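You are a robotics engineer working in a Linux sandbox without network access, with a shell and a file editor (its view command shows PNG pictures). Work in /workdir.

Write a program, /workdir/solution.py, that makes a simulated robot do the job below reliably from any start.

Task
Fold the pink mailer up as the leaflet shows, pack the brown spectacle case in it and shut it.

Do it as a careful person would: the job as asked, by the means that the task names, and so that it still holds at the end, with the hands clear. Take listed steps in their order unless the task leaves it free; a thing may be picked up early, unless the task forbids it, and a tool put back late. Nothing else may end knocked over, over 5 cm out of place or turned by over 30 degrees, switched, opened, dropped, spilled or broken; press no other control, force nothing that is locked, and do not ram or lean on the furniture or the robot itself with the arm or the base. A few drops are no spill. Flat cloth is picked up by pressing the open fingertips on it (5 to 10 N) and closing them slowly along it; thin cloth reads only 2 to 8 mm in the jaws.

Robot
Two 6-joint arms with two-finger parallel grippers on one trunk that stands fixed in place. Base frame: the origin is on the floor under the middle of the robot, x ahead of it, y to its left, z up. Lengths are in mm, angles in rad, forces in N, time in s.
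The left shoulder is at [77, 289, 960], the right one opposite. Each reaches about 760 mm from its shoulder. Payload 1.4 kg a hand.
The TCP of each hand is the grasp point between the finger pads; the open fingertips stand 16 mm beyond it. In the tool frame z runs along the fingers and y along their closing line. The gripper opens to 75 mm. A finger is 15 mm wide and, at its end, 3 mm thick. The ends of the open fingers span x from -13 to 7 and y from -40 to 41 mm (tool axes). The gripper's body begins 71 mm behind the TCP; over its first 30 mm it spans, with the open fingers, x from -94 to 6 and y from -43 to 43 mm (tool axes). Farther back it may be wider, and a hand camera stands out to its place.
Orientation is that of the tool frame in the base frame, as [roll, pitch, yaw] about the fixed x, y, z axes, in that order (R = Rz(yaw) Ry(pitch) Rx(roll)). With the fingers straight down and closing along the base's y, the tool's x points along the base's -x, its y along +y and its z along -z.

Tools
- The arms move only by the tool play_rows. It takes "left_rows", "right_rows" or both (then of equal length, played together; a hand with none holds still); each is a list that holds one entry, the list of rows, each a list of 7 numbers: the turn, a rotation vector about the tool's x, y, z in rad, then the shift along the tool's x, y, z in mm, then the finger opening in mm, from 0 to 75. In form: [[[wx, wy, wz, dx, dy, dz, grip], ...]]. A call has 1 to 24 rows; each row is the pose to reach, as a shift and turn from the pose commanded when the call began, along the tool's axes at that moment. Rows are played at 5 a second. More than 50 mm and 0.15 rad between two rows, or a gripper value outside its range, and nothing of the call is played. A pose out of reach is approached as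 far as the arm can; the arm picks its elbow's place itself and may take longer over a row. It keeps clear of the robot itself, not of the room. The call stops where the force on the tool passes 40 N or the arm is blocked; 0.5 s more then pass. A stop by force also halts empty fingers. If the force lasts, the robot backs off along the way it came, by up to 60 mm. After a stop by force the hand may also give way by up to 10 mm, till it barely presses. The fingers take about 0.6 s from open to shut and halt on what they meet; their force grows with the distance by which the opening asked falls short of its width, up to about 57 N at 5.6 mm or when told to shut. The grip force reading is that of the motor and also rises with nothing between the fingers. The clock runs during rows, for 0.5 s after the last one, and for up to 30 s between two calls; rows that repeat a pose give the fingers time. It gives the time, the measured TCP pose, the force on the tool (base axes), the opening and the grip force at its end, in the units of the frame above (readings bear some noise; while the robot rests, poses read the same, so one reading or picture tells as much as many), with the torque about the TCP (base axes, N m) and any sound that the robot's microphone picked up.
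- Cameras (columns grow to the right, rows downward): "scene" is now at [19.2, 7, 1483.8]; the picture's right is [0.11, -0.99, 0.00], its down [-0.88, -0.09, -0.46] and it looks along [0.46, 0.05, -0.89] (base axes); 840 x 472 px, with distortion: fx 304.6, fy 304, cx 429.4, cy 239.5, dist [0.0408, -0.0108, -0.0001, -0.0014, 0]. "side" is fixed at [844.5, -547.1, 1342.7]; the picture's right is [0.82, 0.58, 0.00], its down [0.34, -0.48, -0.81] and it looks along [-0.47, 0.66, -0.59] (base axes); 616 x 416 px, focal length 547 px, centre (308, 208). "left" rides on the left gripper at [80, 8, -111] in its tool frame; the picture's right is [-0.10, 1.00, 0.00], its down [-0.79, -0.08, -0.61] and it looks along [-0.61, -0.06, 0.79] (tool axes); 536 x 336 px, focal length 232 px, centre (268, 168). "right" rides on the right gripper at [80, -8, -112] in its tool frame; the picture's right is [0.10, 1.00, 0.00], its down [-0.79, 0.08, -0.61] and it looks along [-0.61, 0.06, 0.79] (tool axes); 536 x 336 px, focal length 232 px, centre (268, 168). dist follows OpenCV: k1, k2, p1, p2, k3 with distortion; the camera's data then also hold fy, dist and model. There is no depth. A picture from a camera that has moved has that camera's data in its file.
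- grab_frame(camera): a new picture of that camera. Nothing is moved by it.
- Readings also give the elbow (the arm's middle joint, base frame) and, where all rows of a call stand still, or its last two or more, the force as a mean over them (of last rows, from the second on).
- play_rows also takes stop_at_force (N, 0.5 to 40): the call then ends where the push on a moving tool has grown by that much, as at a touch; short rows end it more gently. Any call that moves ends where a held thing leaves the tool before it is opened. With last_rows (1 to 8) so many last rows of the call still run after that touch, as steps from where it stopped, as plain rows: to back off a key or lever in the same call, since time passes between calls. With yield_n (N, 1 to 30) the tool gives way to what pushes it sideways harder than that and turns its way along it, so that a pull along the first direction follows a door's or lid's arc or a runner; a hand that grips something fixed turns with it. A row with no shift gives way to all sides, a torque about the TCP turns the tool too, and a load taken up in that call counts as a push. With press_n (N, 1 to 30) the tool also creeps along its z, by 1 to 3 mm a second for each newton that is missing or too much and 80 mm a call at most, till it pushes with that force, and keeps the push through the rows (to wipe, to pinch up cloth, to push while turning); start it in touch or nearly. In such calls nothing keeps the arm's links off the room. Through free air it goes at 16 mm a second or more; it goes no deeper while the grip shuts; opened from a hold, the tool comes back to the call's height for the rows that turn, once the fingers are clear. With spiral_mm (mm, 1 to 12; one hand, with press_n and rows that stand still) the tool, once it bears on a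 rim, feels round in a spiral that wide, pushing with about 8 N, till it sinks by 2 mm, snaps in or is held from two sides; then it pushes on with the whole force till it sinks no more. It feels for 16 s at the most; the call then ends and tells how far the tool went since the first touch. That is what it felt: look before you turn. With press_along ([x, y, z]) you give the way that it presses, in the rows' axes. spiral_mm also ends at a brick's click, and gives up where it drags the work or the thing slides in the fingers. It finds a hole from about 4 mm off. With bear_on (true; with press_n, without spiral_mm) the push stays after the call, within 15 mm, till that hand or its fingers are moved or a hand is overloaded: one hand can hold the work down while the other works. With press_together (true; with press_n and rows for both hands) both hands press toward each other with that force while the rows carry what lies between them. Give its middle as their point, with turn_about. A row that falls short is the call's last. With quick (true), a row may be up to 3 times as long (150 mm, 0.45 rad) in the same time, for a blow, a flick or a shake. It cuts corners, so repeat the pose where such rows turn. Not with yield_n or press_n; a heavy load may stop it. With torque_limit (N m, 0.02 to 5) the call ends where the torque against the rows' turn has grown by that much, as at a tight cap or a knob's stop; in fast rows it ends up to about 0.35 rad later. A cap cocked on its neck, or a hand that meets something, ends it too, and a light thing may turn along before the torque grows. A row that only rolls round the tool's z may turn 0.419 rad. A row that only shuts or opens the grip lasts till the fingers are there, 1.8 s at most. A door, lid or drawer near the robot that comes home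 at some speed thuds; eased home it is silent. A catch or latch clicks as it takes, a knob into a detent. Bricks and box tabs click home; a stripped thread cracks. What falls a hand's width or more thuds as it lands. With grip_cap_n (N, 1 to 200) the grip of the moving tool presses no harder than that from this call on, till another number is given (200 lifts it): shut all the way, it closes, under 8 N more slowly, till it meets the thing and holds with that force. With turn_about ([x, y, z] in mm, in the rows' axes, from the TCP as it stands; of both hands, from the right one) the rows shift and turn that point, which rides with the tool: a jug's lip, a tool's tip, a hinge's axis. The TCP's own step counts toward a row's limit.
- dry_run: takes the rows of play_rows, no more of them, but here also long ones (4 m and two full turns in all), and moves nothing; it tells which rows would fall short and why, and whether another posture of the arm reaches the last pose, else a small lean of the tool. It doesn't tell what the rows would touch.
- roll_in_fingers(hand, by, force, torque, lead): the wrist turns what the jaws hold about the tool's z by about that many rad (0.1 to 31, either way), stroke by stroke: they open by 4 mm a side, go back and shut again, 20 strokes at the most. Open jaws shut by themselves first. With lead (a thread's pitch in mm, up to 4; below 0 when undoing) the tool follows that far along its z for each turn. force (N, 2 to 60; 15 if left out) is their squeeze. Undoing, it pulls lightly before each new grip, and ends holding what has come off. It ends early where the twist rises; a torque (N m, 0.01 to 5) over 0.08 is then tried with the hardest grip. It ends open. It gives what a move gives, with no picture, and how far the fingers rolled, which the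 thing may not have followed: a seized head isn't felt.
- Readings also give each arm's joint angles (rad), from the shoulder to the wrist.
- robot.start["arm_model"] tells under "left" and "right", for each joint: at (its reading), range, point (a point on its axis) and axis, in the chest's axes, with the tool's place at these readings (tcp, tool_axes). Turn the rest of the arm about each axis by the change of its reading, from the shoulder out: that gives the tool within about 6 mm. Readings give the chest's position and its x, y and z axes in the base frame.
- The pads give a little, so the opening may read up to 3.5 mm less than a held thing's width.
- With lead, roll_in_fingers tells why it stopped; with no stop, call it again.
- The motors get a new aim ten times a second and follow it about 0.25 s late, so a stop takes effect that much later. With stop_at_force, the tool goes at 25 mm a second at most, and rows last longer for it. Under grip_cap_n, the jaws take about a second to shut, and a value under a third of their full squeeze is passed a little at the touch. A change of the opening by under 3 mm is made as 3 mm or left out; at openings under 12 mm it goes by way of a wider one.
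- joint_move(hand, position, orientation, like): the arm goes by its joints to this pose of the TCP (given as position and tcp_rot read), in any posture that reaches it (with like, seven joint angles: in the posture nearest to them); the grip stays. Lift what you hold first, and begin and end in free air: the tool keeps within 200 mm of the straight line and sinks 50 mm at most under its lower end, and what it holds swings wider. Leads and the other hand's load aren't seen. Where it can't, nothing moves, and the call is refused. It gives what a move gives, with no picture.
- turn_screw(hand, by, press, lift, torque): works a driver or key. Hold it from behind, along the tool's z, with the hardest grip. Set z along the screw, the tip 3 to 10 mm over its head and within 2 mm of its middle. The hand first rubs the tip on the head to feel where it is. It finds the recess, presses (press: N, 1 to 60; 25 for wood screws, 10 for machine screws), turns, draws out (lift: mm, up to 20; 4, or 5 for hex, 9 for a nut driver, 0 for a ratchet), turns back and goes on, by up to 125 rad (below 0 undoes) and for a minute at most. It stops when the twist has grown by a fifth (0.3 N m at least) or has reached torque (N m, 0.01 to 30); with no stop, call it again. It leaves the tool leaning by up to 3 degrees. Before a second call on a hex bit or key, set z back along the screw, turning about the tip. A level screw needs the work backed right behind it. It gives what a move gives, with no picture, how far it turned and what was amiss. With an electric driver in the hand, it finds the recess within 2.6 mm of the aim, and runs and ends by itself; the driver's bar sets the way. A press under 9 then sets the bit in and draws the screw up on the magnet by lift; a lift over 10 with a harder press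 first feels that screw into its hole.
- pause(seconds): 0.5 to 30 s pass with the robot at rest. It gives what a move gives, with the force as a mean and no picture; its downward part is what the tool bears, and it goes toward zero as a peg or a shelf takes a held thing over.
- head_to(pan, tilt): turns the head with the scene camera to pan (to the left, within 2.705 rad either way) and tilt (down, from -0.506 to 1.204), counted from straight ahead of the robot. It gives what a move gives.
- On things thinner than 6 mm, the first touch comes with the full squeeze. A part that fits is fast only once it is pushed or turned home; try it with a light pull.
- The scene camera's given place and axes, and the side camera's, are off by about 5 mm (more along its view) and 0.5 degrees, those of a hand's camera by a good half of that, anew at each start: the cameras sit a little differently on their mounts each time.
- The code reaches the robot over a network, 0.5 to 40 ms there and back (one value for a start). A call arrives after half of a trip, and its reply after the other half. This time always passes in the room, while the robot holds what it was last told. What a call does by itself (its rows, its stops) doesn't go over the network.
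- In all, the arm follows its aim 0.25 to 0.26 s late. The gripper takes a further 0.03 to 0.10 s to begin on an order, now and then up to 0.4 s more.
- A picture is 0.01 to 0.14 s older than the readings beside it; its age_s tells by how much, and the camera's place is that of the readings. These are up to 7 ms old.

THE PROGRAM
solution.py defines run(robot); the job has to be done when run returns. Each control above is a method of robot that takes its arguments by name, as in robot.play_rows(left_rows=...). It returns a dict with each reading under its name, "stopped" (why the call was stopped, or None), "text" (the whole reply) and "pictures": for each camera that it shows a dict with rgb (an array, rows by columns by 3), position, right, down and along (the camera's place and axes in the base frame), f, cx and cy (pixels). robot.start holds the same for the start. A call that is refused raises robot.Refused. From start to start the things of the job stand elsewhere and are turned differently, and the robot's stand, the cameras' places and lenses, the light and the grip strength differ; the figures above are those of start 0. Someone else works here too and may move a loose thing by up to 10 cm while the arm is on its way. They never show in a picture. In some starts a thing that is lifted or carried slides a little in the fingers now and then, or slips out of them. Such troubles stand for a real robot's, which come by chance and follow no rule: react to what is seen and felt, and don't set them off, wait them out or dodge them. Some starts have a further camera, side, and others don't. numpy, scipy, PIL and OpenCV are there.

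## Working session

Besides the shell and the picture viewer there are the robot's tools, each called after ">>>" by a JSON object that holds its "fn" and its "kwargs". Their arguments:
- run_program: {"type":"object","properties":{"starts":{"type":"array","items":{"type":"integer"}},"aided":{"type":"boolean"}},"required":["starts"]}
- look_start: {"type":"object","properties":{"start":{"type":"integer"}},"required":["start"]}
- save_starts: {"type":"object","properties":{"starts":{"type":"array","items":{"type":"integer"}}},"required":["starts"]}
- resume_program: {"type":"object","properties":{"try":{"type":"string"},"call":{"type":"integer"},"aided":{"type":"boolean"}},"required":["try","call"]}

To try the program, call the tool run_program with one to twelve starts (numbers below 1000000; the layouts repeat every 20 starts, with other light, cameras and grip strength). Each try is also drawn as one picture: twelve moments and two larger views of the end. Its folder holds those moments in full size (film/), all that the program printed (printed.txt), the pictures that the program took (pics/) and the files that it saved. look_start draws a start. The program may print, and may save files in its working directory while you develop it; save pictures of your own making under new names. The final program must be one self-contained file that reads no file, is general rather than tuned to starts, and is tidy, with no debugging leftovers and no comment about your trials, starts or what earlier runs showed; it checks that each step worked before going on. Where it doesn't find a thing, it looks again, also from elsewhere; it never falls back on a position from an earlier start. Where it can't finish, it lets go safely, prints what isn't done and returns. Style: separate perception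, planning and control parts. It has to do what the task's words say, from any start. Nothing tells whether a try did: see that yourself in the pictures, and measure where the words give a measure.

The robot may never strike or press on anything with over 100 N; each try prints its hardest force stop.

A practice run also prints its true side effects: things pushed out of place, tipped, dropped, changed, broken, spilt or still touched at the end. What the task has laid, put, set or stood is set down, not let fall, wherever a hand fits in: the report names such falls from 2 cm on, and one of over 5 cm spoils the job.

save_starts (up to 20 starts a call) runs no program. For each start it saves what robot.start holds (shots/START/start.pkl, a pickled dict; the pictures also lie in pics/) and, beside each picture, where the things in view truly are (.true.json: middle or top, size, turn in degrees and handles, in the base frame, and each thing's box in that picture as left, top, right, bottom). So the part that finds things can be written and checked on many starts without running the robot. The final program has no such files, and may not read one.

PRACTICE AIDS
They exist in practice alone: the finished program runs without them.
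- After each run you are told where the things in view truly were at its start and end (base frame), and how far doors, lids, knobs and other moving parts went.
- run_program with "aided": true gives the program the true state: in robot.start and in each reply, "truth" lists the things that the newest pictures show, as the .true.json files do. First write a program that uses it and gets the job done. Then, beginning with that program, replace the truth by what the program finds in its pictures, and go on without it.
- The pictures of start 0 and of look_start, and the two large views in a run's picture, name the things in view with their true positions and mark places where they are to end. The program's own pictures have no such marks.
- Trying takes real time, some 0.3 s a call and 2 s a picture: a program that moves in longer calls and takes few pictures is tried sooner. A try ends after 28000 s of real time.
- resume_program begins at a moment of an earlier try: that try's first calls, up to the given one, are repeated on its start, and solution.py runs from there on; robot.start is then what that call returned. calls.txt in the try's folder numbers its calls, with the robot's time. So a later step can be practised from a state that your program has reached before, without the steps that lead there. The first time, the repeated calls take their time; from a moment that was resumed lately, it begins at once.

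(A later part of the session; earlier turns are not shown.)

>>> {"fn": "run_program", "kwargs": {"starts": [78,80,83,85,87,88,90,91,92,93,94,95], "aided": true}}

```text
start 78: the program ran to its end; ended at 1240 s after 717 calls; force stops 0; side effects: none; picture: runs/144_start78/film.png
truly, at the start (base frame, mm): pink mailer middle [421.0, -32.0, 741.0], turned -55.0 degrees; brown spectacle case middle [726.0, -74.0, 756.0], turned 23.0 degrees; pink mailer inside top [424.0, -29.0, 743.0], turned -55.0 degrees; pink mailer left inner wall middle [317.0, 117.0, 741.0], turned to 0.0 degrees (shut 90.0, open 0.0); pink mailer left wall top middle [333.0, 94.0, 741.0], turned to 0.0 degrees (shut 90.0, open 0.0); pink mailer left outer wall middle [350.0, 70.0, 741.0], turned to -0.0 degrees (shut 90.0, open 0.0); pink mailer left front ear middle [286.0, 20.0, 741.0], turned to -0.0 degrees (shut 90.0, open 0.0); pink mailer left back ear middle [419.0, 112.0, 741.0], turned to 0.0 degrees (shut 90.0, open 0.0); pink mailer front wall middle [354.0, -79.0, 741.0], turned to -0.0 degrees (shut 90.0, open 0.0); pink mailer right front ear middle [423.0, -176.0, 741.0], turned to -0.0 degrees (shut 90.0, open 0.0); pink mailer left lid wing middle [495.0, 149.0, 741.0], turned to 0.0 degrees (shut 90.0, open 0.0); pink mailer back wall middle [488.0, 15.0, 741.0], turned to -0.0 degrees (shut 90.0, open 0.0); pink mailer right outer wall middle [492.0, -133.0, 741.0], turned to -0.0 degrees (shut 90.0, open 0.0); pink mailer lid middle [554.0, 61.0, 741.0], turned to -0.0 degrees (shut 90.0, open 0.0); pink mailer right wall top middle [509.0, -157.0, 741.0], turned to 0.0 degrees (shut 90.0, open 0.0); pink mailer right inner wall middle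 [525.0, -180.0, 741.0], turned to 0.0 degrees (shut 90.0, open 0.0)
truly, at the end (base frame, mm): pink mailer middle [378.0, 25.0, 741.0], turned -88.0 degrees; brown spectacle case middle [394.0, 24.0, 759.0], turned 95.0 degrees; pink mailer inside top [382.0, 25.0, 743.0], turned -88.0 degrees; pink mailer left wall top middle [375.0, 120.0, 792.0], turned to 92.3 degrees (shut 90.0, open 0.0); pink mailer left front ear middle [343.0, 119.0, 766.0], turned to 89.5 degrees (shut 90.0, open 0.0); pink mailer left outer wall middle [375.0, 123.0, 767.0], turned to 89.5 degrees (shut 90.0, open 0.0); pink mailer right wall top middle [382.0, -71.0, 793.0], turned to 89.2 degrees (shut 90.0, open 0.0); pink mailer left inner wall middle [375.0, 116.0, 767.0], turned to 86.8 degrees (shut 90.0, open 0.0); pink mailer left lid wing middle [375.0, 109.0, 772.0], turned to 97.3 degrees (shut 90.0, open 0.0); pink mailer right front ear middle [349.0, -71.0, 766.0], turned to 89.5 degrees (shut 90.0, open 0.0); pink mailer right outer wall middle [382.0, -74.0, 767.0], turned to 89.4 degrees (shut 90.0, open 0.0); pink mailer left back ear middle [407.0, 121.0, 765.0], turned to 89.5 degrees (shut 90.0, open 0.0); pink mailer right inner wall middle [381.0, -67.0, 768.0], turned to 90.0 degrees (shut 90.0, open 0.0); pink mailer right lid wing middle [381.0, -60.0, 772.0], turned to 97.2 degrees (shut 90.0, open 0.0); pink mailer right back ear middle [413.0, -69.0, 765.0], turned to 89.5 degrees (shut 90.0, open 0.0); pink mailer front wall middle [322.0, 23.0, 767.0], turned to 89.1 degrees (shut 90.0, open 0.0)
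truly, parts that move: pink mailer left inner wall turns from 90 (shut) to 0 (open) degrees: 0 at the start, 0 to 106.8 on the way, 86.8 at the end; pink mailer left wall top turns from 90 (shut) to 0 (open) degrees: 0 at the start, -0.5 to 99.2 on the way, 92.3 at the end; pink mailer left outer wall turns from 90 (shut) to 0 (open) degrees: -0 at the start, -2.8 to 90.7 on the way, 89.5 at the end; pink mailer left front ear turns from 90 (shut) to 0 (open) degrees: -0 at the start, -76.5 to 167.3 on the way, 89.5 at the end; pink mailer left back ear turns from 90 (shut) to 0 (open) degrees: 0 at the start, -19.6 to 156.1 on the way, 89.5 at the end; pink mailer front wall turns from 90 (shut) to 0 (open) degrees: -0 at the start, -0 to 160.5 on the way, 89.1 at the end; pink mailer right front ear turns from 90 (shut) to 0 (open) degrees: -0 at the start, -76.5 to 151.3 on the way, 89.5 at the end; pink mailer left lid wing turns from 90 (shut) to 0 (open) degrees: 0 at the start, 0 to 172 on the way, 97.3 at the end

start 80: the program ran to its end; ended at 1201 s after 694 calls; force stops 0; side effects: none; picture: runs/144_start80/film.png
truly, at the start (base frame, mm): pink mailer middle [401.0, 27.0, 741.0], turned -80.0 degrees; brown spectacle case middle [606.0, -123.0, 756.0], turned -175.0 degrees; pink mailer inside top [405.0, 28.0, 743.0], turned -80.0 degrees; pink mailer left front ear middle [301.0, 131.0, 741.0], turned to -0.0 degrees (shut 90.0, open 0.0); pink mailer right front ear middle [342.0, -105.0, 741.0], turned to -0.0 degrees (shut 90.0, open 0.0); pink mailer front wall middle [321.0, 13.0, 741.0], turned to 0.0 degrees (shut 90.0, open 0.0); pink mailer left outer wall middle [380.0, 149.0, 741.0], turned to -0.0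 degrees (shut 90.0, open 0.0); pink mailer right wall top middle [428.0, -123.0, 741.0], turned to 0.0 degrees (shut 90.0, open 0.0); pink mailer right outer wall middle [423.0, -95.0, 741.0], turned to -0.0 degrees (shut 90.0, open 0.0); pink mailer right inner wall middle [433.0, -151.0, 741.0], turned to 0.0 degrees (shut 90.0, open 0.0); pink mailer left wall top middle [375.0, 178.0, 741.0], turned to 0.0 degrees (shut 90.0, open 0.0); pink mailer left inner wall middle [370.0, 206.0, 741.0], turned to 0.0 degrees (shut 90.0, open 0.0); pink mailer left back ear middle [460.0, 159.0, 741.0], turned to 0.0 degrees (shut 90.0, open 0.0); pink mailer right back ear middle [501.0, -77.0, 741.0], turned to 0.0 degrees (shut 90.0, open 0.0); pink mailer back wall middle [482.0, 41.0, 741.0], turned to -0.0 degrees (shut 90.0, open 0.0); pink mailer left lid wing middle [544.0, 159.0, 741.0], turned to 0.0 degrees (shut 90.0, open 0.0)
truly, at the end (base frame, mm): pink mailer middle [391.0, -10.0, 741.0], turned -89.0 degrees; brown spectacle case middle [400.0, -13.0, 759.0], turned -86.0 degrees; pink mailer inside top [395.0, -10.0, 743.0], turned -89.0 degrees; pink mailer left wall top middle [390.0, 85.0, 792.0], turned to 91.4 degrees (shut 90.0, open 0.0); pink mailer right wall top middle [392.0, -105.0, 793.0], turned to 88.2 degrees (shut 90.0, open 0.0); pink mailer left front ear middle [358.0, 85.0, 766.0], turned to 89.5 degrees (shut 90.0, open 0.0); pink mailer right front ear middle [360.0, -105.0, 766.0], turned to 89.5 degrees (shut 90.0, open 0.0); pink mailer left outer wall middle [390.0, 89.0, 767.0], turned to 89.5 degrees (shut 90.0, open 0.0); pink mailer right outer wall middle [392.0, -109.0, 767.0], turned to 89.4 degrees (shut 90.0, open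 0.0); pink mailer left inner wall middle [390.0, 81.0, 767.0], turned to 87.8 degrees (shut 90.0, open 0.0); pink mailer left lid wing middle [390.0, 74.0, 772.0], turned to 98.0 degrees (shut 90.0, open 0.0); pink mailer right inner wall middle [392.0, -101.0, 768.0], turned to 91.0 degrees (shut 90.0, open 0.0); pink mailer right lid wing middle [392.0, -94.0, 772.0], turned to 98.1 degrees (shut 90.0, open 0.0); pink mailer left back ear middle [422.0, 85.0, 765.0], turned to 89.5 degrees (shut 90.0, open 0.0); pink mailer right back ear middle [424.0, -105.0, 765.0], turned to 89.5 degrees (shut 90.0, open 0.0); pink mailer front wall middle [334.0, -11.0, 767.0], turned to 89.2 degrees (shut 90.0, open 0.0)
truly, parts that move: pink mailer left front ear turns from 90 (shut) to 0 (open) degrees: -0 at the start, -70.5 to 172 on the way, 89.5 at the end; pink mailer right front ear turns from 90 (shut) to 0 (open) degrees: -0 at the start, -70.5 to 151.1 on the way, 89.5 at the end; pink mailer front wall turns from 90 (shut) to 0 (open) degrees: 0 at the start, 0 to 158.8 on the way, 89.2 at the end; pink mailer left outer wall turns from 90 (shut) to 0 (open) degrees: -0 at the start, -5.1 to 90.5 on the way, 89.5 at the end; pink mailer right wall top turns from 90 (shut) to 0 (open) degrees: 0 at the start, -0.1 to 91.7 on the way, 88.2 at the end; pink mailer right outer wall turns from 90 (shut) to 0 (open) degrees: -0 at the start, -0.1 to 91.3 on the way, 89.4 at the end; pink mailer right inner wall turns from 90 (shut) to 0 (open) degrees: 0 at the start, -0.2 to 115.8 on the way, 91 at the end; pink mailer left wall top turns from 90 (shut) to 0 (open) degrees: 0 at the start, -0.1 to 98.9 on the way, 91.4 at the end

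start 83: the program ran to its end; ended at 1286 s after 742 calls; force stops 1, the hardest at 51 N; side effects: none; picture: runs/144_start83/film.png
truly, at the start (base frame, mm): pink mailer middle [282.0, 92.0, 741.0], turned -40.0 degrees; brown spectacle case middle [563.0, -42.0, 756.0], turned -128.0 degrees; pink mailer inside top [285.0, 96.0, 743.0], turned -40.0 degrees; pink mailer right front ear middle [322.0, -46.0, 741.0], turned to -0.0 degrees (shut 90.0, open 0.0); pink mailer left lid wing middle [307.0, 286.0, 741.0], turned to 0.0 degrees (shut 90.0, open 0.0); pink mailer lid middle [387.0, 217.0, 741.0], turned to -0.0 degrees (shut 90.0, open 0.0); pink mailer tuck flap middle [436.0, 275.0, 741.0], turned to -0.0 degrees (shut 90.0, open 0.0); pink mailer right wall top middle [399.0, -6.0, 741.0], turned to 0.0 degrees (shut 90.0, open 0.0); pink mailer right outer wall middle [377.0, 13.0, 741.0], turned to -0.0 degrees (shut 90.0, open 0.0); pink mailer right inner wall middle [421.0, -24.0, 741.0], turned to 0.0 degrees (shut 90.0, open 0.0); pink mailer left back ear middle [243.0, 231.0, 741.0], turned to 0.0 degrees (shut 90.0, open 0.0); pink mailer back wall middle [335.0, 155.0, 741.0], turned to -0.0 degrees (shut 90.0, open 0.0); pink mailer front wall middle [230.0, 30.0, 741.0], turned to 0.0 degrees (shut 90.0, open 0.0); pink mailer right lid wing middle [468.0, 150.0, 741.0], turned to 0.0 degrees (shut 90.0, open 0.0); pink mailer left outer wall middle [187.0, 172.0, 741.0], turned to -0.0 degrees (shut 90.0, open 0.0); pink mailer right back ear middle [426.0, 77.0, 741.0], turned to 0.0 degrees (shut 90.0, open 0.0)
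truly, at the end (base frame, mm): pink mailer middle [410.0, -14.0, 741.0], turned -92.0 degrees; brown spectacle case middle [414.0, -16.0, 759.0], turned -90.0 degrees; pink mailer inside top [414.0, -14.0, 743.0], turned -92.0 degrees; pink mailer right wall top middle [407.0, -109.0, 793.0], turned to 88.2 degrees (shut 90.0, open 0.0); pink mailer left wall top middle [413.0, 81.0, 792.0], turned to 91.8 degrees (shut 90.0, open 0.0); pink mailer right front ear middle [374.0, -108.0, 766.0], turned to 89.5 degrees (shut 90.0, open 0.0); pink mailer left front ear middle [381.0, 82.0, 766.0], turned to 89.5 degrees (shut 90.0, open 0.0); pink mailer right outer wall middle [406.0, -112.0, 767.0], turned to 89.4 degrees (shut 90.0, open 0.0); pink mailer left outer wall middle [413.0, 84.0, 767.0], turned to 89.5 degrees (shut 90.0, open 0.0); leaflet middle [626.0, 327.0, 873.0], turned -38.0 degrees; pink mailer right inner wall middle [407.0, -105.0, 768.0], turned to 90.9 degrees (shut 90.0, open 0.0); pink mailer left inner wall middle [413.0, 77.0, 767.0], turned to 87.4 degrees (shut 90.0, open 0.0); pink mailer left lid wing middle [412.0, 71.0, 772.0], turned to 96.7 degrees (shut 90.0, open 0.0); pink mailer right lid wing middle [407.0, -98.0, 772.0], turned to 98.2 degrees (shut 90.0, open 0.0); pink mailer left back ear middle [444.0, 80.0, 765.0], turned to 89.5 degrees (shut 90.0, open 0.0); pink mailer right back ear middle [438.0, -110.0, 765.0], turned to 89.5 degrees (shut 90.0, open 0.0)
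truly, parts that move: pink mailer right front ear turns from 90 (shut) to 0 (open) degrees: -0 at the start, -76.5 to 151.3 on the way, 89.5 at the end; pink mailer left lid wing turns from 90 (shut) to 0 (open) degrees: 0 at the start, -1.5 to 172 on the way, 96.7 at the end; pink mailer lid turns from 90 (shut) to 0 (open) degrees: -0 at the start, -3.1 to 91.1 on the way, 91.1 at the end; pink mailer tuck flap turns from 90 (shut) to 0 (open) degrees: -0 at the start, -0 to 115.7 on the way, 88.4 at the end; pink mailer right wall top turns from 90 (shut) to 0 (open) degrees: 0 at the start, -0.1 to 93.2 on the way, 88.2 at the end; pink mailer right outer wall turns from 90 (shut) to 0 (open) degrees: -0 at the start, -0.1 to 90.6 on the way, 89.4 at the end; pink mailer right inner wall turns from 90 (shut) to 0 (open) degrees: 0 at the start, 0 to 114.8 on the way, 90.9 at the end; pink mailer left back ear turns from 90 (shut) to 0 (open) degrees: 0 at the start, -18.7 to 159 on the way, 89.5 at the end

start 85: the program ran to its end; ended at 1203 s after 702 calls; force stops 0; side effects: none; picture: runs/144_start85/film.png
truly, at the start (base frame, mm): pink mailer middle [370.0, 111.0, 741.0], turned -59.0 degrees; brown spectacle case middle [672.0, -19.0, 756.0], turned -26.0 degrees; pink mailer inside top [374.0, 113.0, 743.0], turned -59.0 degrees; pink mailer left outer wall middle [307.0, 217.0, 741.0], turned to -0.0 degrees (shut 90.0, open 0.0); pink mailer left back ear middle [379.0, 255.0, 741.0], turned to 0.0 degrees (shut 90.0, open 0.0); pink mailer left wall top middle [292.0, 242.0, 741.0], turned to 0.0 degrees (shut 90.0, open 0.0); pink mailer back wall middle [441.0, 153.0, 741.0], turned to -0.0 degrees (shut 90.0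, open 0.0); pink mailer left inner wall middle [278.0, 266.0, 741.0], turned to 0.0 degrees (shut 90.0, open 0.0); pink mailer left front ear middle [240.0, 172.0, 741.0], turned to -0.0 degrees (shut 90.0, open 0.0); pink mailer front wall middle [300.0, 69.0, 741.0], turned to 0.0 degrees (shut 90.0, open 0.0); pink mailer left lid wing middle [457.0, 285.0, 741.0], turned to 0.0 degrees (shut 90.0, open 0.0); pink mailer lid middle [510.0, 194.0, 741.0], turned to -0.0 degrees (shut 90.0, open 0.0); pink mailer right outer wall middle [434.0, 4.0, 741.0], turned to -0.0 degrees (shut 90.0, open 0.0); pink mailer right back ear middle [501.0, 49.0, 741.0], turned to 0.0 degrees (shut 90.0, open 0.0); pink mailer right front ear middle [362.0, -33.0, 741.0], turned to -0.0 degrees (shut 90.0, open 0.0); pink mailer tuck flap middle [576.0, 233.0, 741.0], turned to -0.0 degrees (shut 90.0, open 0.0)
truly, at the end (base frame, mm): pink mailer middle [427.0, 45.0, 741.0], turned -84.0 degrees; brown spectacle case middle [437.0, 45.0, 759.0], turned 99.0 degrees; pink mailer inside top [431.0, 45.0, 743.0], turned -84.0 degrees; pink mailer left wall top middle [417.0, 140.0, 792.0], turned to 91.8 degrees (shut 90.0, open 0.0); pink mailer left front ear middle [385.0, 136.0, 766.0], turned to 89.5 degrees (shut 90.0, open 0.0); pink mailer left outer wall middle [416.0, 143.0, 767.0], turned to 89.5 degrees (shut 90.0, open 0.0); pink mailer left inner wall middle [417.0, 136.0, 767.0], turned to 87.4 degrees (shut 90.0, open 0.0); pink mailer left lid wing middle [418.0, 129.0, 772.0], turned to 97.9 degrees (shut 90.0, open 0.0); pink mailer left back ear middle [448.0, 143.0, 765.0], turned to 89.5 degrees (shut 90.0, open 0.0); pink mailer right front ear middle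 [405.0, -53.0, 766.0], turned to 89.5 degrees (shut 90.0, open 0.0); pink mailer right wall top middle [437.0, -50.0, 792.0], turned to 90.7 degrees (shut 90.0, open 0.0); pink mailer lid middle [427.0, 45.0, 790.0], turned to 91.1 degrees (shut 90.0, open 0.0); pink mailer front wall middle [370.0, 39.0, 767.0], turned to 89.2 degrees (shut 90.0, open 0.0); pink mailer tuck flap middle [373.0, 39.0, 766.0], turned to 88.4 degrees (shut 90.0, open 0.0); pink mailer right outer wall middle [437.0, -53.0, 767.0], turned to 89.5 degrees (shut 90.0, open 0.0); pink mailer right inner wall middle [437.0, -46.0, 767.0], turned to 89.4 degrees (shut 90.0, open 0.0)
truly, parts that move: pink mailer left outer wall turns from 90 (shut) to 0 (open) degrees: -0 at the start, -4.5 to 90.5 on the way, 89.5 at the end; pink mailer left back ear turns from 90 (shut) to 0 (open) degrees: 0 at the start, -20.3 to 158.4 on the way, 89.5 at the end; pink mailer left wall top turns from 90 (shut) to 0 (open) degrees: 0 at the start, 0 to 106 on the way, 91.8 at the end; pink mailer back wall turns from 90 (shut) to 0 (open) degrees: -0 at the start, -0.1 to 143.8 on the way, 91.3 at the end; pink mailer left inner wall turns from 90 (shut) to 0 (open) degrees: 0 at the start, -2.3 to 107.6 on the way, 87.4 at the end; pink mailer left front ear turns from 90 (shut) to 0 (open) degrees: -0 at the start, -75.2 to 172 on the way, 89.5 at the end; pink mailer front wall turns from 90 (shut) to 0 (open) degrees: 0 at the start, 0 to 160 on the way, 89.2 at the end; pink mailer left lid wing turns from 90 (shut) to 0 (open) degrees: 0 at the start, 0 to 172 on the way, 97.9 at the end

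start 87: the program ran to its end; ended at 1211 s after 693 calls; force stops 0; side effects: none; picture: runs/144_start87/film.png
truly, at the start (base frame, mm): pink mailer middle [417.0, -6.0, 741.0], turned -12.0 degrees; brown spectacle case middle [655.0, -174.0, 756.0], turned -77.0 degrees; pink mailer inside top [418.0, -2.0, 743.0], turned -12.0 degrees; pink mailer left back ear middle [317.0, 98.0, 741.0], turned to 0.0 degrees (shut 90.0, open 0.0); pink mailer left lid wing middle [348.0, 176.0, 741.0], turned to 0.0 degrees (shut 90.0, open 0.0); pink mailer left outer wall middle [296.0, 20.0, 741.0], turned to -0.0 degrees (shut 90.0, open 0.0); pink mailer left wall top middle [268.0, 26.0, 741.0], turned to 0.0 degrees (shut 90.0, open 0.0); pink mailer left inner wall middle [240.0, 32.0, 741.0], turned to 0.0 degrees (shut 90.0, open 0.0); pink mailer front wall middle [400.0, -86.0, 741.0], turned to 0.0 degrees (shut 90.0, open 0.0); pink mailer back wall middle [434.0, 75.0, 741.0], turned to -0.0 degrees (shut 90.0, open 0.0); pink mailer lid middle [451.0, 153.0, 741.0], turned to -0.0 degrees (shut 90.0, open 0.0); pink mailer left front ear middle [284.0, -60.0, 741.0], turned to -0.0 degrees (shut 90.0, open 0.0); pink mailer right front ear middle [518.0, -109.0, 741.0], turned to -0.0 degrees (shut 90.0, open 0.0); pink mailer tuck flap middle [467.0, 228.0, 741.0], turned to -0.0 degrees (shut 90.0, open 0.0); pink mailer right lid wing middle [554.0, 133.0, 741.0], turned to 0.0 degrees (shut 90.0, open 0.0); pink mailer right back ear middle [551.0, 48.0, 741.0], turned to 0.0 degrees (shut 90.0, open 0.0)
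truly, at the end (base frame, mm): pink mailer middle [400.0, -6.0, 741.0], turned -92.0 degrees; brown spectacle case middle [405.0, -10.0, 759.0], turned 89.0 degrees; pink mailer inside top [404.0, -7.0, 743.0], turned -92.0 degrees; pink mailer left wall top middle [403.0, 89.0, 792.0], turned to 91.1 degrees (shut 90.0, open 0.0); pink mailer left front ear middle [371.0, 90.0, 766.0], turned to 89.5 degrees (shut 90.0, open 0.0); pink mailer right wall top middle [398.0, -102.0, 793.0], turned to 89.2 degrees (shut 90.0, open 0.0); pink mailer right front ear middle [366.0, -101.0, 766.0], turned to 89.5 degrees (shut 90.0, open 0.0); pink mailer left outer wall middle [403.0, 92.0, 767.0], turned to 89.4 degrees (shut 90.0, open 0.0); pink mailer right outer wall middle [398.0, -105.0, 767.0], turned to 89.4 degrees (shut 90.0, open 0.0); pink mailer left inner wall middle [403.0, 85.0, 767.0], turned to 88.1 degrees (shut 90.0, open 0.0); pink mailer left lid wing middle [402.0, 78.0, 772.0], turned to 97.5 degrees (shut 90.0, open 0.0); pink mailer right inner wall middle [398.0, -98.0, 768.0], turned to 90.0 degrees (shut 90.0, open 0.0); pink mailer right lid wing middle [398.0, -91.0, 772.0], turned to 97.9 degrees (shut 90.0, open 0.0); pink mailer left back ear middle [434.0, 88.0, 765.0], turned to 89.5 degrees (shut 90.0, open 0.0); pink mailer right back ear middle [429.0, -102.0, 765.0], turned to 89.5 degrees (shut 90.0, open 0.0); leaflet middle [663.0, 300.0, 873.0], turned -36.0 degrees
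truly, parts that move: pink mailer left back ear turns from 90 (shut) to 0 (open) degrees: 0 at the start, -20.5 to 158.1 on the way, 89.5 at the end; pink mailer left lid wing turns from 90 (shut) to 0 (open) degrees: 0 at the start, 0 to 172 on the way, 97.5 at the end; pink mailer left outer wall turns from 90 (shut) to 0 (open) degrees: -0 at the start, -1.8 to 90.5 on the way, 89.4 at the end; pink mailer left wall top turns from 90 (shut) to 0 (open) degrees: 0 at the start, -0.2 to 99.2 on the way, 91.1 at the end; pink mailer left inner wall turns from 90 (shut) to 0 (open) degrees: 0 at the start, 0 to 103.9 on the way, 88.1 at the end; pink mailer front wall turns from 90 (shut) to 0 (open) degrees: 0 at the start, -0.1 to 160.5 on the way, 89.1 at the end; pink mailer back wall turns from 90 (shut) to 0 (open) degrees: -0 at the start, -0.1 to 144 on the way, 91.3 at the end; pink mailer lid turns from 90 (shut) to 0 (open) degrees: -0 at the start, -5 to 91.1 on the way, 91.1 at the end

start 88: the program ran to its end; ended at 1324 s after 754 calls; force stops 1, the hardest at 40 N; side effects: none; picture: runs/144_start88/film.png
truly, at the start (base frame, mm): pink mailer middle [395.0, 85.0, 741.0], turned -23.0 degrees; brown spectacle case middle [653.0, 0.0, 756.0], turned 94.0 degrees; pink mailer inside top [396.0, 89.0, 743.0], turned -23.0 degrees; pink mailer left back ear middle [315.0, 206.0, 741.0], turned to 0.0 degrees (shut 90.0, open 0.0); pink mailer left lid wing middle [360.0, 277.0, 741.0], turned to 0.0 degrees (shut 90.0, open 0.0); pink mailer left outer wall middle [280.0, 133.0, 741.0], turned to -0.0 degrees (shut 90.0, open 0.0); pink mailer left wall top middle [253.0, 144.0, 741.0], turned to 0.0 degrees (shut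 90.0, open 0.0); pink mailer back wall middle [426.0, 161.0, 741.0], turned to -0.0 degrees (shut 90.0, open 0.0); pink mailer left inner wall middle [227.0, 155.0, 741.0], turned to 0.0 degrees (shut 90.0, open 0.0); pink mailer lid middle [457.0, 235.0, 741.0], turned to -0.0 degrees (shut 90.0, open 0.0); pink mailer tuck flap middle [487.0, 306.0, 741.0], turned to -0.0 degrees (shut 90.0, open 0.0); pink mailer left front ear middle [253.0, 57.0, 741.0], turned to -0.0 degrees (shut 90.0, open 0.0); pink mailer front wall middle [363.0, 10.0, 741.0], turned to 0.0 degrees (shut 90.0, open 0.0); pink mailer right lid wing middle [555.0, 196.0, 741.0], turned to 0.0 degrees (shut 90.0, open 0.0); pink mailer right back ear middle [536.0, 113.0, 741.0], turned to 0.0 degrees (shut 90.0, open 0.0); pink mailer right outer wall middle [509.0, 37.0, 741.0], turned to -0.0 degrees (shut 90.0, open 0.0)
truly, at the end (base frame, mm): pink mailer middle [412.0, 12.0, 741.0], turned -88.0 degrees; brown spectacle case middle [418.0, 10.0, 759.0], turned -87.0 degrees; pink mailer inside top [416.0, 12.0, 743.0], turned -88.0 degrees; pink mailer left wall top middle [408.0, 107.0, 793.0], turned to 90.0 degrees (shut 90.0, open 0.0); pink mailer left front ear middle [375.0, 105.0, 766.0], turned to 89.5 degrees (shut 90.0, open 0.0); pink mailer left outer wall middle [407.0, 110.0, 767.0], turned to 89.4 degrees (shut 90.0, open 0.0); pink mailer left inner wall middle [408.0, 103.0, 767.0], turned to 89.2 degrees (shut 90.0, open 0.0); pink mailer left lid wing middle [408.0, 96.0, 772.0], turned to 97.9 degrees (shut 90.0, open 0.0); pink mailer right wall top middle [416.0, -84.0, 793.0], turned to 88.0 degrees (shut 90.0, open 0.0); pink mailer left back ear middle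 [439.0, 108.0, 765.0], turned to 89.5 degrees (shut 90.0, open 0.0); pink mailer right front ear middle [383.0, -85.0, 766.0], turned to 89.5 degrees (shut 90.0, open 0.0); pink mailer right outer wall middle [416.0, -87.0, 767.0], turned to 89.4 degrees (shut 90.0, open 0.0); pink mailer right inner wall middle [415.0, -80.0, 768.0], turned to 91.2 degrees (shut 90.0, open 0.0); pink mailer right lid wing middle [415.0, -73.0, 772.0], turned to 96.8 degrees (shut 90.0, open 0.0); pink mailer right back ear middle [447.0, -82.0, 765.0], turned to 89.5 degrees (shut 90.0, open 0.0); pink mailer front wall middle [355.0, 9.0, 767.0], turned to 89.2 degrees (shut 90.0, open 0.0)
truly, parts that move: pink mailer left back ear turns from 90 (shut) to 0 (open) degrees: 0 at the start, -17 to 158.6 on the way, 89.5 at the end; pink mailer left lid wing turns from 90 (shut) to 0 (open) degrees: 0 at the start, 0 to 172 on the way, 97.9 at the end; pink mailer left outer wall turns from 90 (shut) to 0 (open) degrees: -0 at the start, -6.5 to 90.5 on the way, 89.4 at the end; pink mailer left wall top turns from 90 (shut) to 0 (open) degrees: 0 at the start, -0.1 to 95 on the way, 90 at the end; pink mailer back wall turns from 90 (shut) to 0 (open) degrees: -0 at the start, -0.1 to 142.6 on the way, 91.3 at the end; pink mailer left inner wall turns from 90 (shut) to 0 (open) degrees: 0 at the start, 0 to 109.7 on the way, 89.2 at the end; pink mailer lid turns from 90 (shut) to 0 (open) degrees: -0 at the start, -2.6 to 91.1 on the way, 91.1 at the end; pink mailer tuck flap turns from 90 (shut) to 0 (open) degrees: -0 at the start, -0 to 120.5 on the way, 88.4 at the end

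start 90: the program ran to its end; ended at 1308 s after 741 calls; force stops 0; side effects: none; picture: runs/144_start90/film.png
truly, at the start (base frame, mm): pink mailer middle [360.0, 81.0, 741.0], turned 3.0 degrees; brown spectacle case middle [575.0, -41.0, 756.0], turned -98.0 degrees; pink mailer inside top [360.0, 85.0, 743.0], turned 3.0 degrees; pink mailer lid middle [353.0, 243.0, 741.0], turned to -0.0 degrees (shut 90.0, open 0.0); pink mailer back wall middle [356.0, 163.0, 741.0], turned to -0.0 degrees (shut 90.0, open 0.0); pink mailer left lid wing middle [247.0, 240.0, 741.0], turned to 0.0 degrees (shut 90.0, open 0.0); pink mailer tuck flap middle [349.0, 320.0, 741.0], turned to -0.0 degrees (shut 90.0, open 0.0); pink mailer left back ear middle [237.0, 156.0, 741.0], turned to 0.0 degrees (shut 90.0, open 0.0); pink mailer right lid wing middle [458.0, 250.0, 741.0], turned to 0.0 degrees (shut 90.0, open 0.0); pink mailer right back ear middle [476.0, 167.0, 741.0], turned to 0.0 degrees (shut 90.0, open 0.0); pink mailer left outer wall middle [236.0, 75.0, 741.0], turned to -0.0 degrees (shut 90.0, open 0.0); pink mailer left wall top middle [207.0, 74.0, 741.0], turned to 0.0 degrees (shut 90.0, open 0.0); pink mailer right outer wall middle [484.0, 87.0, 741.0], turned to -0.0 degrees (shut 90.0, open 0.0); pink mailer left inner wall middle [179.0, 73.0, 741.0], turned to 0.0 degrees (shut 90.0, open 0.0); leaflet middle [547.0, 407.0, 873.0], turned -46.0 degrees; pink mailer front wall middle [364.0, -1.0, 741.0], turned to 0.0 degrees (shut 90.0, open 0.0)
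truly, at the end (base frame, mm): pink mailer middle [397.0, 9.0, 741.0], turned -89.0 degrees; brown spectacle case middle [403.0, 10.0, 759.0], turned -86.0 degrees; pink mailer inside top [401.0, 9.0, 743.0], turned -89.0 degrees; leaflet middle [549.0, 409.0, 873.0], turned -45.0 degrees; pink mailer left wall top middle [395.0, 104.0, 792.0], turned to 91.6 degrees (shut 90.0, open 0.0); pink mailer right wall top middle [399.0, -86.0, 792.0], turned to 93.5 degrees (shut 90.0, open 0.0); pink mailer left front ear middle [363.0, 104.0, 766.0], turned to 89.5 degrees (shut 90.0, open 0.0); pink mailer right front ear middle [367.0, -86.0, 766.0], turned to 89.5 degrees (shut 90.0, open 0.0); pink mailer left outer wall middle [395.0, 108.0, 767.0], turned to 89.5 degrees (shut 90.0, open 0.0); pink mailer right outer wall middle [399.0, -89.0, 767.0], turned to 89.5 degrees (shut 90.0, open 0.0); pink mailer left inner wall middle [395.0, 101.0, 767.0], turned to 87.6 degrees (shut 90.0, open 0.0); pink mailer left lid wing middle [395.0, 94.0, 772.0], turned to 96.9 degrees (shut 90.0, open 0.0); pink mailer right inner wall middle [399.0, -82.0, 767.0], turned to 85.7 degrees (shut 90.0, open 0.0); pink mailer right lid wing middle [398.0, -75.0, 772.0], turned to 98.1 degrees (shut 90.0, open 0.0); pink mailer left back ear middle [426.0, 105.0, 765.0], turned to 89.5 degrees (shut 90.0, open 0.0); pink mailer right back ear middle [430.0, -85.0, 765.0], turned to 89.5 degrees (shut 90.0, open 0.0)
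truly, parts that move: pink mailer lid turns from 90 (shut) to 0 (open) degrees: -0 at the start, -4.6 to 91.1 on the way, 91.1 at the end; pink mailer back wall turns from 90 (shut) to 0 (open) degrees: -0 at the start, -0.1 to 143.4 on the way, 91.3 at the end; pink mailer left lid wing turns from 90 (shut) to 0 (open) degrees: 0 at the start, 0 to 172 on the way, 96.9 at the end; pink mailer tuck flap turns from 90 (shut) to 0 (open) degrees: -0 at the start, -0 to 128.1 on the way, 88.4 at the end; pink mailer left back ear turns from 90 (shut) to 0 (open) degrees: 0 at the start, -19.1 to 158.7 on the way, 89.5 at the end; pink mailer right lid wing turns from 90 (shut) to 0 (open) degrees: 0 at the start, 0 to 172 on the way, 98.1 at the end; pink mailer right back ear turns from 90 (shut) to 0 (open) degrees: 0 at the start, -6 to 156.8 on the way, 89.5 at the end; pink mailer left outer wall turns from 90 (shut) to 0 (open) degrees: -0 at the start, -7.2 to 90.5 on the way, 89.5 at the end

start 91: the program ran to its end; ended at 1276 s after 729 calls; force stops 0; side effects: none; picture: runs/144_start91/film.png
truly, at the start (base frame, mm): pink mailer middle [357.0, 98.0, 741.0], turned -26.0 degrees; brown spectacle case middle [621.0, -10.0, 756.0], turned 158.0 degrees; pink mailer inside top [359.0, 102.0, 743.0], turned -26.0 degrees; pink mailer left outer wall middle [246.0, 153.0, 741.0], turned to -0.0 degrees (shut 90.0, open 0.0); pink mailer left back ear middle [286.0, 223.0, 741.0], turned to 0.0 degrees (shut 90.0, open 0.0); pink mailer left wall top middle [220.0, 166.0, 741.0], turned to 0.0 degrees (shut 90.0, open 0.0); pink mailer left inner wall middle [195.0, 178.0, 741.0], turned to 0.0 degrees (shut 90.0, open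 0.0); pink mailer back wall middle [393.0, 172.0, 741.0], turned to -0.0 degrees (shut 90.0, open 0.0); pink mailer left front ear middle [214.0, 79.0, 741.0], turned to -0.0 degrees (shut 90.0, open 0.0); pink mailer left lid wing middle [335.0, 292.0, 741.0], turned to 0.0 degrees (shut 90.0, open 0.0); pink mailer front wall middle [321.0, 25.0, 741.0], turned to 0.0 degrees (shut 90.0, open 0.0); pink mailer lid middle [429.0, 244.0, 741.0], turned to -0.0 degrees (shut 90.0, open 0.0); pink mailer right back ear middle [500.0, 117.0, 741.0], turned to 0.0 degrees (shut 90.0, open 0.0); pink mailer right outer wall middle [468.0, 43.0, 741.0], turned to -0.0 degrees (shut 90.0, open 0.0); pink mailer tuck flap middle [463.0, 312.0, 741.0], turned to -0.0 degrees (shut 90.0, open 0.0); pink mailer right lid wing middle [524.0, 198.0, 741.0], turned to 0.0 degrees (shut 90.0, open 0.0)
truly, at the end (base frame, mm): pink mailer middle [417.0, 22.0, 741.0], turned -85.0 degrees; brown spectacle case middle [422.0, 21.0, 759.0], turned -86.0 degrees; pink mailer inside top [421.0, 22.0, 743.0], turned -85.0 degrees; pink mailer left wall top middle [409.0, 117.0, 792.0], turned to 92.0 degrees (shut 90.0, open 0.0); pink mailer left front ear middle [377.0, 114.0, 766.0], turned to 89.5 degrees (shut 90.0, open 0.0); pink mailer left outer wall middle [409.0, 120.0, 767.0], turned to 89.5 degrees (shut 90.0, open 0.0); pink mailer left inner wall middle [410.0, 113.0, 767.0], turned to 87.2 degrees (shut 90.0, open 0.0); pink mailer left lid wing middle [410.0, 107.0, 772.0], turned to 96.9 degrees (shut 90.0, open 0.0); pink mailer right wall top middle [426.0, -73.0, 793.0], turned to 89.2 degrees (shut 90.0, open 0.0); pink mailer right front ear middle [394.0,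 -75.0, 766.0], turned to 89.5 degrees (shut 90.0, open 0.0); pink mailer left back ear middle [440.0, 120.0, 765.0], turned to 89.5 degrees (shut 90.0, open 0.0); pink mailer right outer wall middle [426.0, -76.0, 767.0], turned to 89.4 degrees (shut 90.0, open 0.0); pink mailer right inner wall middle [425.0, -69.0, 768.0], turned to 90.0 degrees (shut 90.0, open 0.0); pink mailer right lid wing middle [424.0, -62.0, 772.0], turned to 98.0 degrees (shut 90.0, open 0.0); pink mailer right back ear middle [457.0, -70.0, 765.0], turned to 89.5 degrees (shut 90.0, open 0.0); leaflet middle [660.0, 351.0, 873.0], turned -42.0 degrees
truly, parts that move: pink mailer left outer wall turns from 90 (shut) to 0 (open) degrees: -0 at the start, -4.6 to 90.5 on the way, 89.5 at the end; pink mailer left back ear turns from 90 (shut) to 0 (open) degrees: 0 at the start, -20.1 to 158.9 on the way, 89.5 at the end; pink mailer left wall top turns from 90 (shut) to 0 (open) degrees: 0 at the start, -0.4 to 105.5 on the way, 92 at the end; pink mailer left inner wall turns from 90 (shut) to 0 (open) degrees: 0 at the start, -1.6 to 103.9 on the way, 87.2 at the end; pink mailer back wall turns from 90 (shut) to 0 (open) degrees: -0 at the start, -0.2 to 143.7 on the way, 91.3 at the end; pink mailer left front ear turns from 90 (shut) to 0 (open) degrees: -0 at the start, -74.8 to 172 on the way, 89.5 at the end; pink mailer left lid wing turns from 90 (shut) to 0 (open) degrees: 0 at the start, 0 to 172 on the way, 96.9 at the end; pink mailer front wall turns from 90 (shut) to 0 (open) degrees: 0 at the start, 0 to 160 on the way, 89.2 at the end

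start 92: the program ran to its end; ended at 1220 s after 691 calls; force stops 0; side effects: none; picture: runs/144_start92/film.png
truly, at the start (base frame, mm): pink mailer middle [407.0, 110.0, 741.0], turned -17.0 degrees; brown spectacle case middle [624.0, -93.0, 756.0], turned -149.0 degrees; pink mailer inside top [408.0, 114.0, 743.0], turned -17.0 degrees; pink mailer left back ear middle [317.0, 222.0, 741.0], turned to 0.0 degrees (shut 90.0, open 0.0); pink mailer left outer wall middle [289.0, 147.0, 741.0], turned to -0.0 degrees (shut 90.0, open 0.0); pink mailer left lid wing middle [355.0, 298.0, 741.0], turned to 0.0 degrees (shut 90.0, open 0.0); pink mailer left wall top middle [261.0, 155.0, 741.0], turned to 0.0 degrees (shut 90.0, open 0.0); pink mailer back wall middle [431.0, 188.0, 741.0], turned to -0.0 degrees (shut 90.0, open 0.0); pink mailer left inner wall middle [234.0, 164.0, 741.0], turned to 0.0 degrees (shut 90.0, open 0.0); pink mailer lid middle [455.0, 265.0, 741.0], turned to -0.0 degrees (shut 90.0, open 0.0); pink mailer left front ear middle [269.0, 68.0, 741.0], turned to -0.0 degrees (shut 90.0, open 0.0); pink mailer tuck flap middle [478.0, 338.0, 741.0], turned to -0.0 degrees (shut 90.0, open 0.0); pink mailer front wall middle [383.0, 32.0, 741.0], turned to 0.0 degrees (shut 90.0, open 0.0); pink mailer right back ear middle [545.0, 152.0, 741.0], turned to 0.0 degrees (shut 90.0, open 0.0); pink mailer right lid wing middle [556.0, 235.0, 741.0], turned to 0.0 degrees (shut 90.0, open 0.0); pink mailer right outer wall middle [526.0, 73.0, 741.0], turned to -0.0 degrees (shut 90.0, open 0.0)
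truly, at the end (base frame, mm): pink mailer middle [401.0, 16.0, 741.0], turned -90.0 degrees; brown spectacle case middle [406.0, 15.0, 759.0], turned -87.0 degrees; pink mailer inside top [405.0, 16.0, 743.0], turned -90.0 degrees; pink mailer left wall top middle [401.0, 111.0, 792.0], turned to 92.1 degrees (shut 90.0, open 0.0); pink mailer left front ear middle [368.0, 111.0, 766.0], turned to 89.5 degrees (shut 90.0, open 0.0); pink mailer left outer wall middle [401.0, 115.0, 767.0], turned to 89.5 degrees (shut 90.0, open 0.0); pink mailer left inner wall middle [401.0, 107.0, 767.0], turned to 87.1 degrees (shut 90.0, open 0.0); pink mailer left lid wing middle [400.0, 100.0, 772.0], turned to 98.4 degrees (shut 90.0, open 0.0); pink mailer right wall top middle [401.0, -79.0, 793.0], turned to 89.3 degrees (shut 90.0, open 0.0); pink mailer left back ear middle [432.0, 111.0, 765.0], turned to 89.5 degrees (shut 90.0, open 0.0); pink mailer right front ear middle [368.0, -79.0, 766.0], turned to 89.5 degrees (shut 90.0, open 0.0); pink mailer right outer wall middle [401.0, -82.0, 767.0], turned to 89.4 degrees (shut 90.0, open 0.0); pink mailer right inner wall middle [401.0, -75.0, 768.0], turned to 89.9 degrees (shut 90.0, open 0.0); pink mailer right lid wing middle [400.0, -68.0, 772.0], turned to 97.6 degrees (shut 90.0, open 0.0); pink mailer right back ear middle [432.0, -79.0, 765.0], turned to 89.5 degrees (shut 90.0, open 0.0); leaflet middle [654.0, 377.0, 873.0], turned -37.0 degrees
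truly, parts that move: pink mailer left back ear turns from 90 (shut) to 0 (open) degrees: 0 at the start, -18.4 to 157.9 on the way, 89.5 at the end; pink mailer left outer wall turns from 90 (shut) to 0 (open) degrees: -0 at the start, -4.9 to 90.5 on the way, 89.5 at the end; pink mailer left lid wing turns from 90 (shut) to 0 (open) degrees: 0 at the start, 0 to 172 on the way, 98.4 at the end; pink mailer left wall top turns from 90 (shut) to 0 (open) degrees: 0 at the start, -0.1 to 105.1 on the way, 92.1 at the end; pink mailer back wall turns from 90 (shut) to 0 (open) degrees: -0 at the start, -0.2 to 143 on the way, 91.4 at the end; pink mailer left inner wall turns from 90 (shut) to 0 (open) degrees: 0 at the start, -1.4 to 102.8 on the way, 87.1 at the end; pink mailer lid turns from 90 (shut) to 0 (open) degrees: -0 at the start, -2.9 to 91 on the way, 91 at the end; pink mailer left front ear turns from 90 (shut) to 0 (open) degrees: -0 at the start, -76.5 to 167.3 on the way, 89.5 at the end

start 93: the program ran to its end; ended at 1267 s after 726 calls; force stops 0; side effects: none; picture: runs/144_start93/film.png
truly, at the start (base frame, mm): pink mailer middle [273.0, 143.0, 741.0], turned -55.0 degrees; brown spectacle case middle [574.0, -26.0, 756.0], turned -160.0 degrees; pink mailer inside top [276.0, 145.0, 743.0], turned -55.0 degrees; pink mailer left lid wing middle [346.0, 323.0, 741.0], turned to 0.0 degrees (shut 90.0, open 0.0); pink mailer left back ear middle [269.0, 287.0, 741.0], turned to 0.0 degrees (shut 90.0, open 0.0); pink mailer lid middle [405.0, 237.0, 741.0], turned to -0.0 degrees (shut 90.0, open 0.0); pink mailer back wall middle [340.0, 190.0, 741.0], turned to -0.0 degrees (shut 90.0, open 0.0);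 pink mailer left outer wall middle [201.0, 244.0, 741.0], turned to -0.0 degrees (shut 90.0, open 0.0); pink mailer left wall top middle [184.0, 267.0, 741.0], turned to 0.0 degrees (shut 90.0, open 0.0); pink mailer left inner wall middle [168.0, 290.0, 741.0], turned to 0.0 degrees (shut 90.0, open 0.0); pink mailer tuck flap middle [468.0, 281.0, 741.0], turned to -0.0 degrees (shut 90.0, open 0.0); pink mailer left front ear middle [138.0, 193.0, 741.0], turned to -0.0 degrees (shut 90.0, open 0.0); pink mailer right lid wing middle [468.0, 151.0, 741.0], turned to 0.0 degrees (shut 90.0, open 0.0); pink mailer right back ear middle [408.0, 92.0, 741.0], turned to 0.0 degrees (shut 90.0, open 0.0); pink mailer front wall middle [206.0, 95.0, 741.0], turned to 0.0 degrees (shut 90.0, open 0.0); leaflet middle [608.0, 365.0, 873.0], turned -53.0 degrees
truly, at the end (base frame, mm): pink mailer middle [374.0, -14.0, 741.0], turned -90.0 degrees; brown spectacle case middle [383.0, -16.0, 759.0], turned -89.0 degrees; pink mailer inside top [378.0, -14.0, 743.0], turned -90.0 degrees; pink mailer right wall top middle [373.0, -109.0, 792.0], turned to 91.1 degrees (shut 90.0, open 0.0); pink mailer left wall top middle [374.0, 81.0, 792.0], turned to 90.8 degrees (shut 90.0, open 0.0); pink mailer right front ear middle [341.0, -109.0, 766.0], turned to 89.5 degrees (shut 90.0, open 0.0); pink mailer left front ear middle [342.0, 81.0, 766.0], turned to 89.5 degrees (shut 90.0, open 0.0); pink mailer right outer wall middle [373.0, -113.0, 767.0], turned to 89.5 degrees (shut 90.0, open 0.0); pink mailer left outer wall middle [374.0, 84.0, 767.0], turned to 89.4 degrees (shut 90.0, open 0.0); pink mailer right inner wall middle [373.0, -106.0, 767.0], turned to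 88.9 degrees (shut 90.0, open 0.0); leaflet middle [608.0, 365.0, 873.0], turned -53.0 degrees; pink mailer right lid wing middle [373.0, -99.0, 772.0], turned to 98.2 degrees (shut 90.0, open 0.0); pink mailer left inner wall middle [374.0, 77.0, 767.0], turned to 88.4 degrees (shut 90.0, open 0.0); pink mailer left lid wing middle [374.0, 70.0, 772.0], turned to 97.5 degrees (shut 90.0, open 0.0); pink mailer right back ear middle [405.0, -109.0, 765.0], turned to 89.5 degrees (shut 90.0, open 0.0); pink mailer left back ear middle [405.0, 81.0, 765.0], turned to 89.5 degrees (shut 90.0, open 0.0)
truly, parts that move: pink mailer left lid wing turns from 90 (shut) to 0 (open) degrees: 0 at the start, -0.1 to 172 on the way, 97.5 at the end; pink mailer left back ear turns from 90 (shut) to 0 (open) degrees: 0 at the start, -26.5 to 156.1 on the way, 89.5 at the end; pink mailer lid turns from 90 (shut) to 0 (open) degrees: -0 at the start, -6.3 to 91.1 on the way, 91 at the end; pink mailer back wall turns from 90 (shut) to 0 (open) degrees: -0 at the start, -0.2 to 146.4 on the way, 91.4 at the end; pink mailer left outer wall turns from 90 (shut) to 0 (open) degrees: -0 at the start, -2.9 to 90.5 on the way, 89.4 at the end; pink mailer left wall top turns from 90 (shut) to 0 (open) degrees: 0 at the start, -0.3 to 99.2 on the way, 90.8 at the end; pink mailer left inner wall turns from 90 (shut) to 0 (open) degrees: 0 at the start, -0.5 to 109 on the way, 88.4 at the end; pink mailer tuck flap turns from 90 (shut) to 0 (open) degrees: -0 at the start, -0.3 to 131.4 on the way, 88.5 at the end

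start 94: the program ran to its end; ended at 1248 s after 717 calls; force stops 0; side effects: none; picture: runs/144_start94/film.png
truly, at the start (base frame, mm): pink mailer middle [319.0, 26.0, 741.0], turned -57.0 degrees; brown spectacle case middle [522.0, -162.0, 756.0], turned 66.0 degrees; pink mailer inside top [322.0, 28.0, 743.0], turned -57.0 degrees; pink mailer left back ear middle [320.0, 170.0, 741.0], turned to 0.0 degrees (shut 90.0, open 0.0); pink mailer left outer wall middle [251.0, 129.0, 741.0], turned to -0.0 degrees (shut 90.0, open 0.0); pink mailer left wall top middle [235.0, 154.0, 741.0], turned to 0.0 degrees (shut 90.0, open 0.0); pink mailer left inner wall middle [219.0, 177.0, 741.0], turned to 0.0 degrees (shut 90.0, open 0.0); pink mailer back wall middle [387.0, 71.0, 741.0], turned to -0.0 degrees (shut 90.0, open 0.0); pink mailer left lid wing middle [398.0, 204.0, 741.0], turned to 0.0 degrees (shut 90.0, open 0.0); pink mailer left front ear middle [186.0, 81.0, 741.0], turned to -0.0 degrees (shut 90.0, open 0.0); pink mailer lid middle [454.0, 115.0, 741.0], turned to -0.0 degrees (shut 90.0, open 0.0); pink mailer front wall middle [250.0, -19.0, 741.0], turned to 0.0 degrees (shut 90.0, open 0.0); pink mailer tuck flap middle [519.0, 157.0, 741.0], turned to -0.0 degrees (shut 90.0, open 0.0); pink mailer right back ear middle [452.0, -30.0, 741.0], turned to 0.0 degrees (shut 90.0, open 0.0); pink mailer right outer wall middle [387.0, -78.0, 741.0], turned to -0.0 degrees (shut 90.0, open 0.0); pink mailer right lid wing middle [514.0, 28.0, 741.0], turned to 0.0 degrees (shut 90.0, open 0.0)
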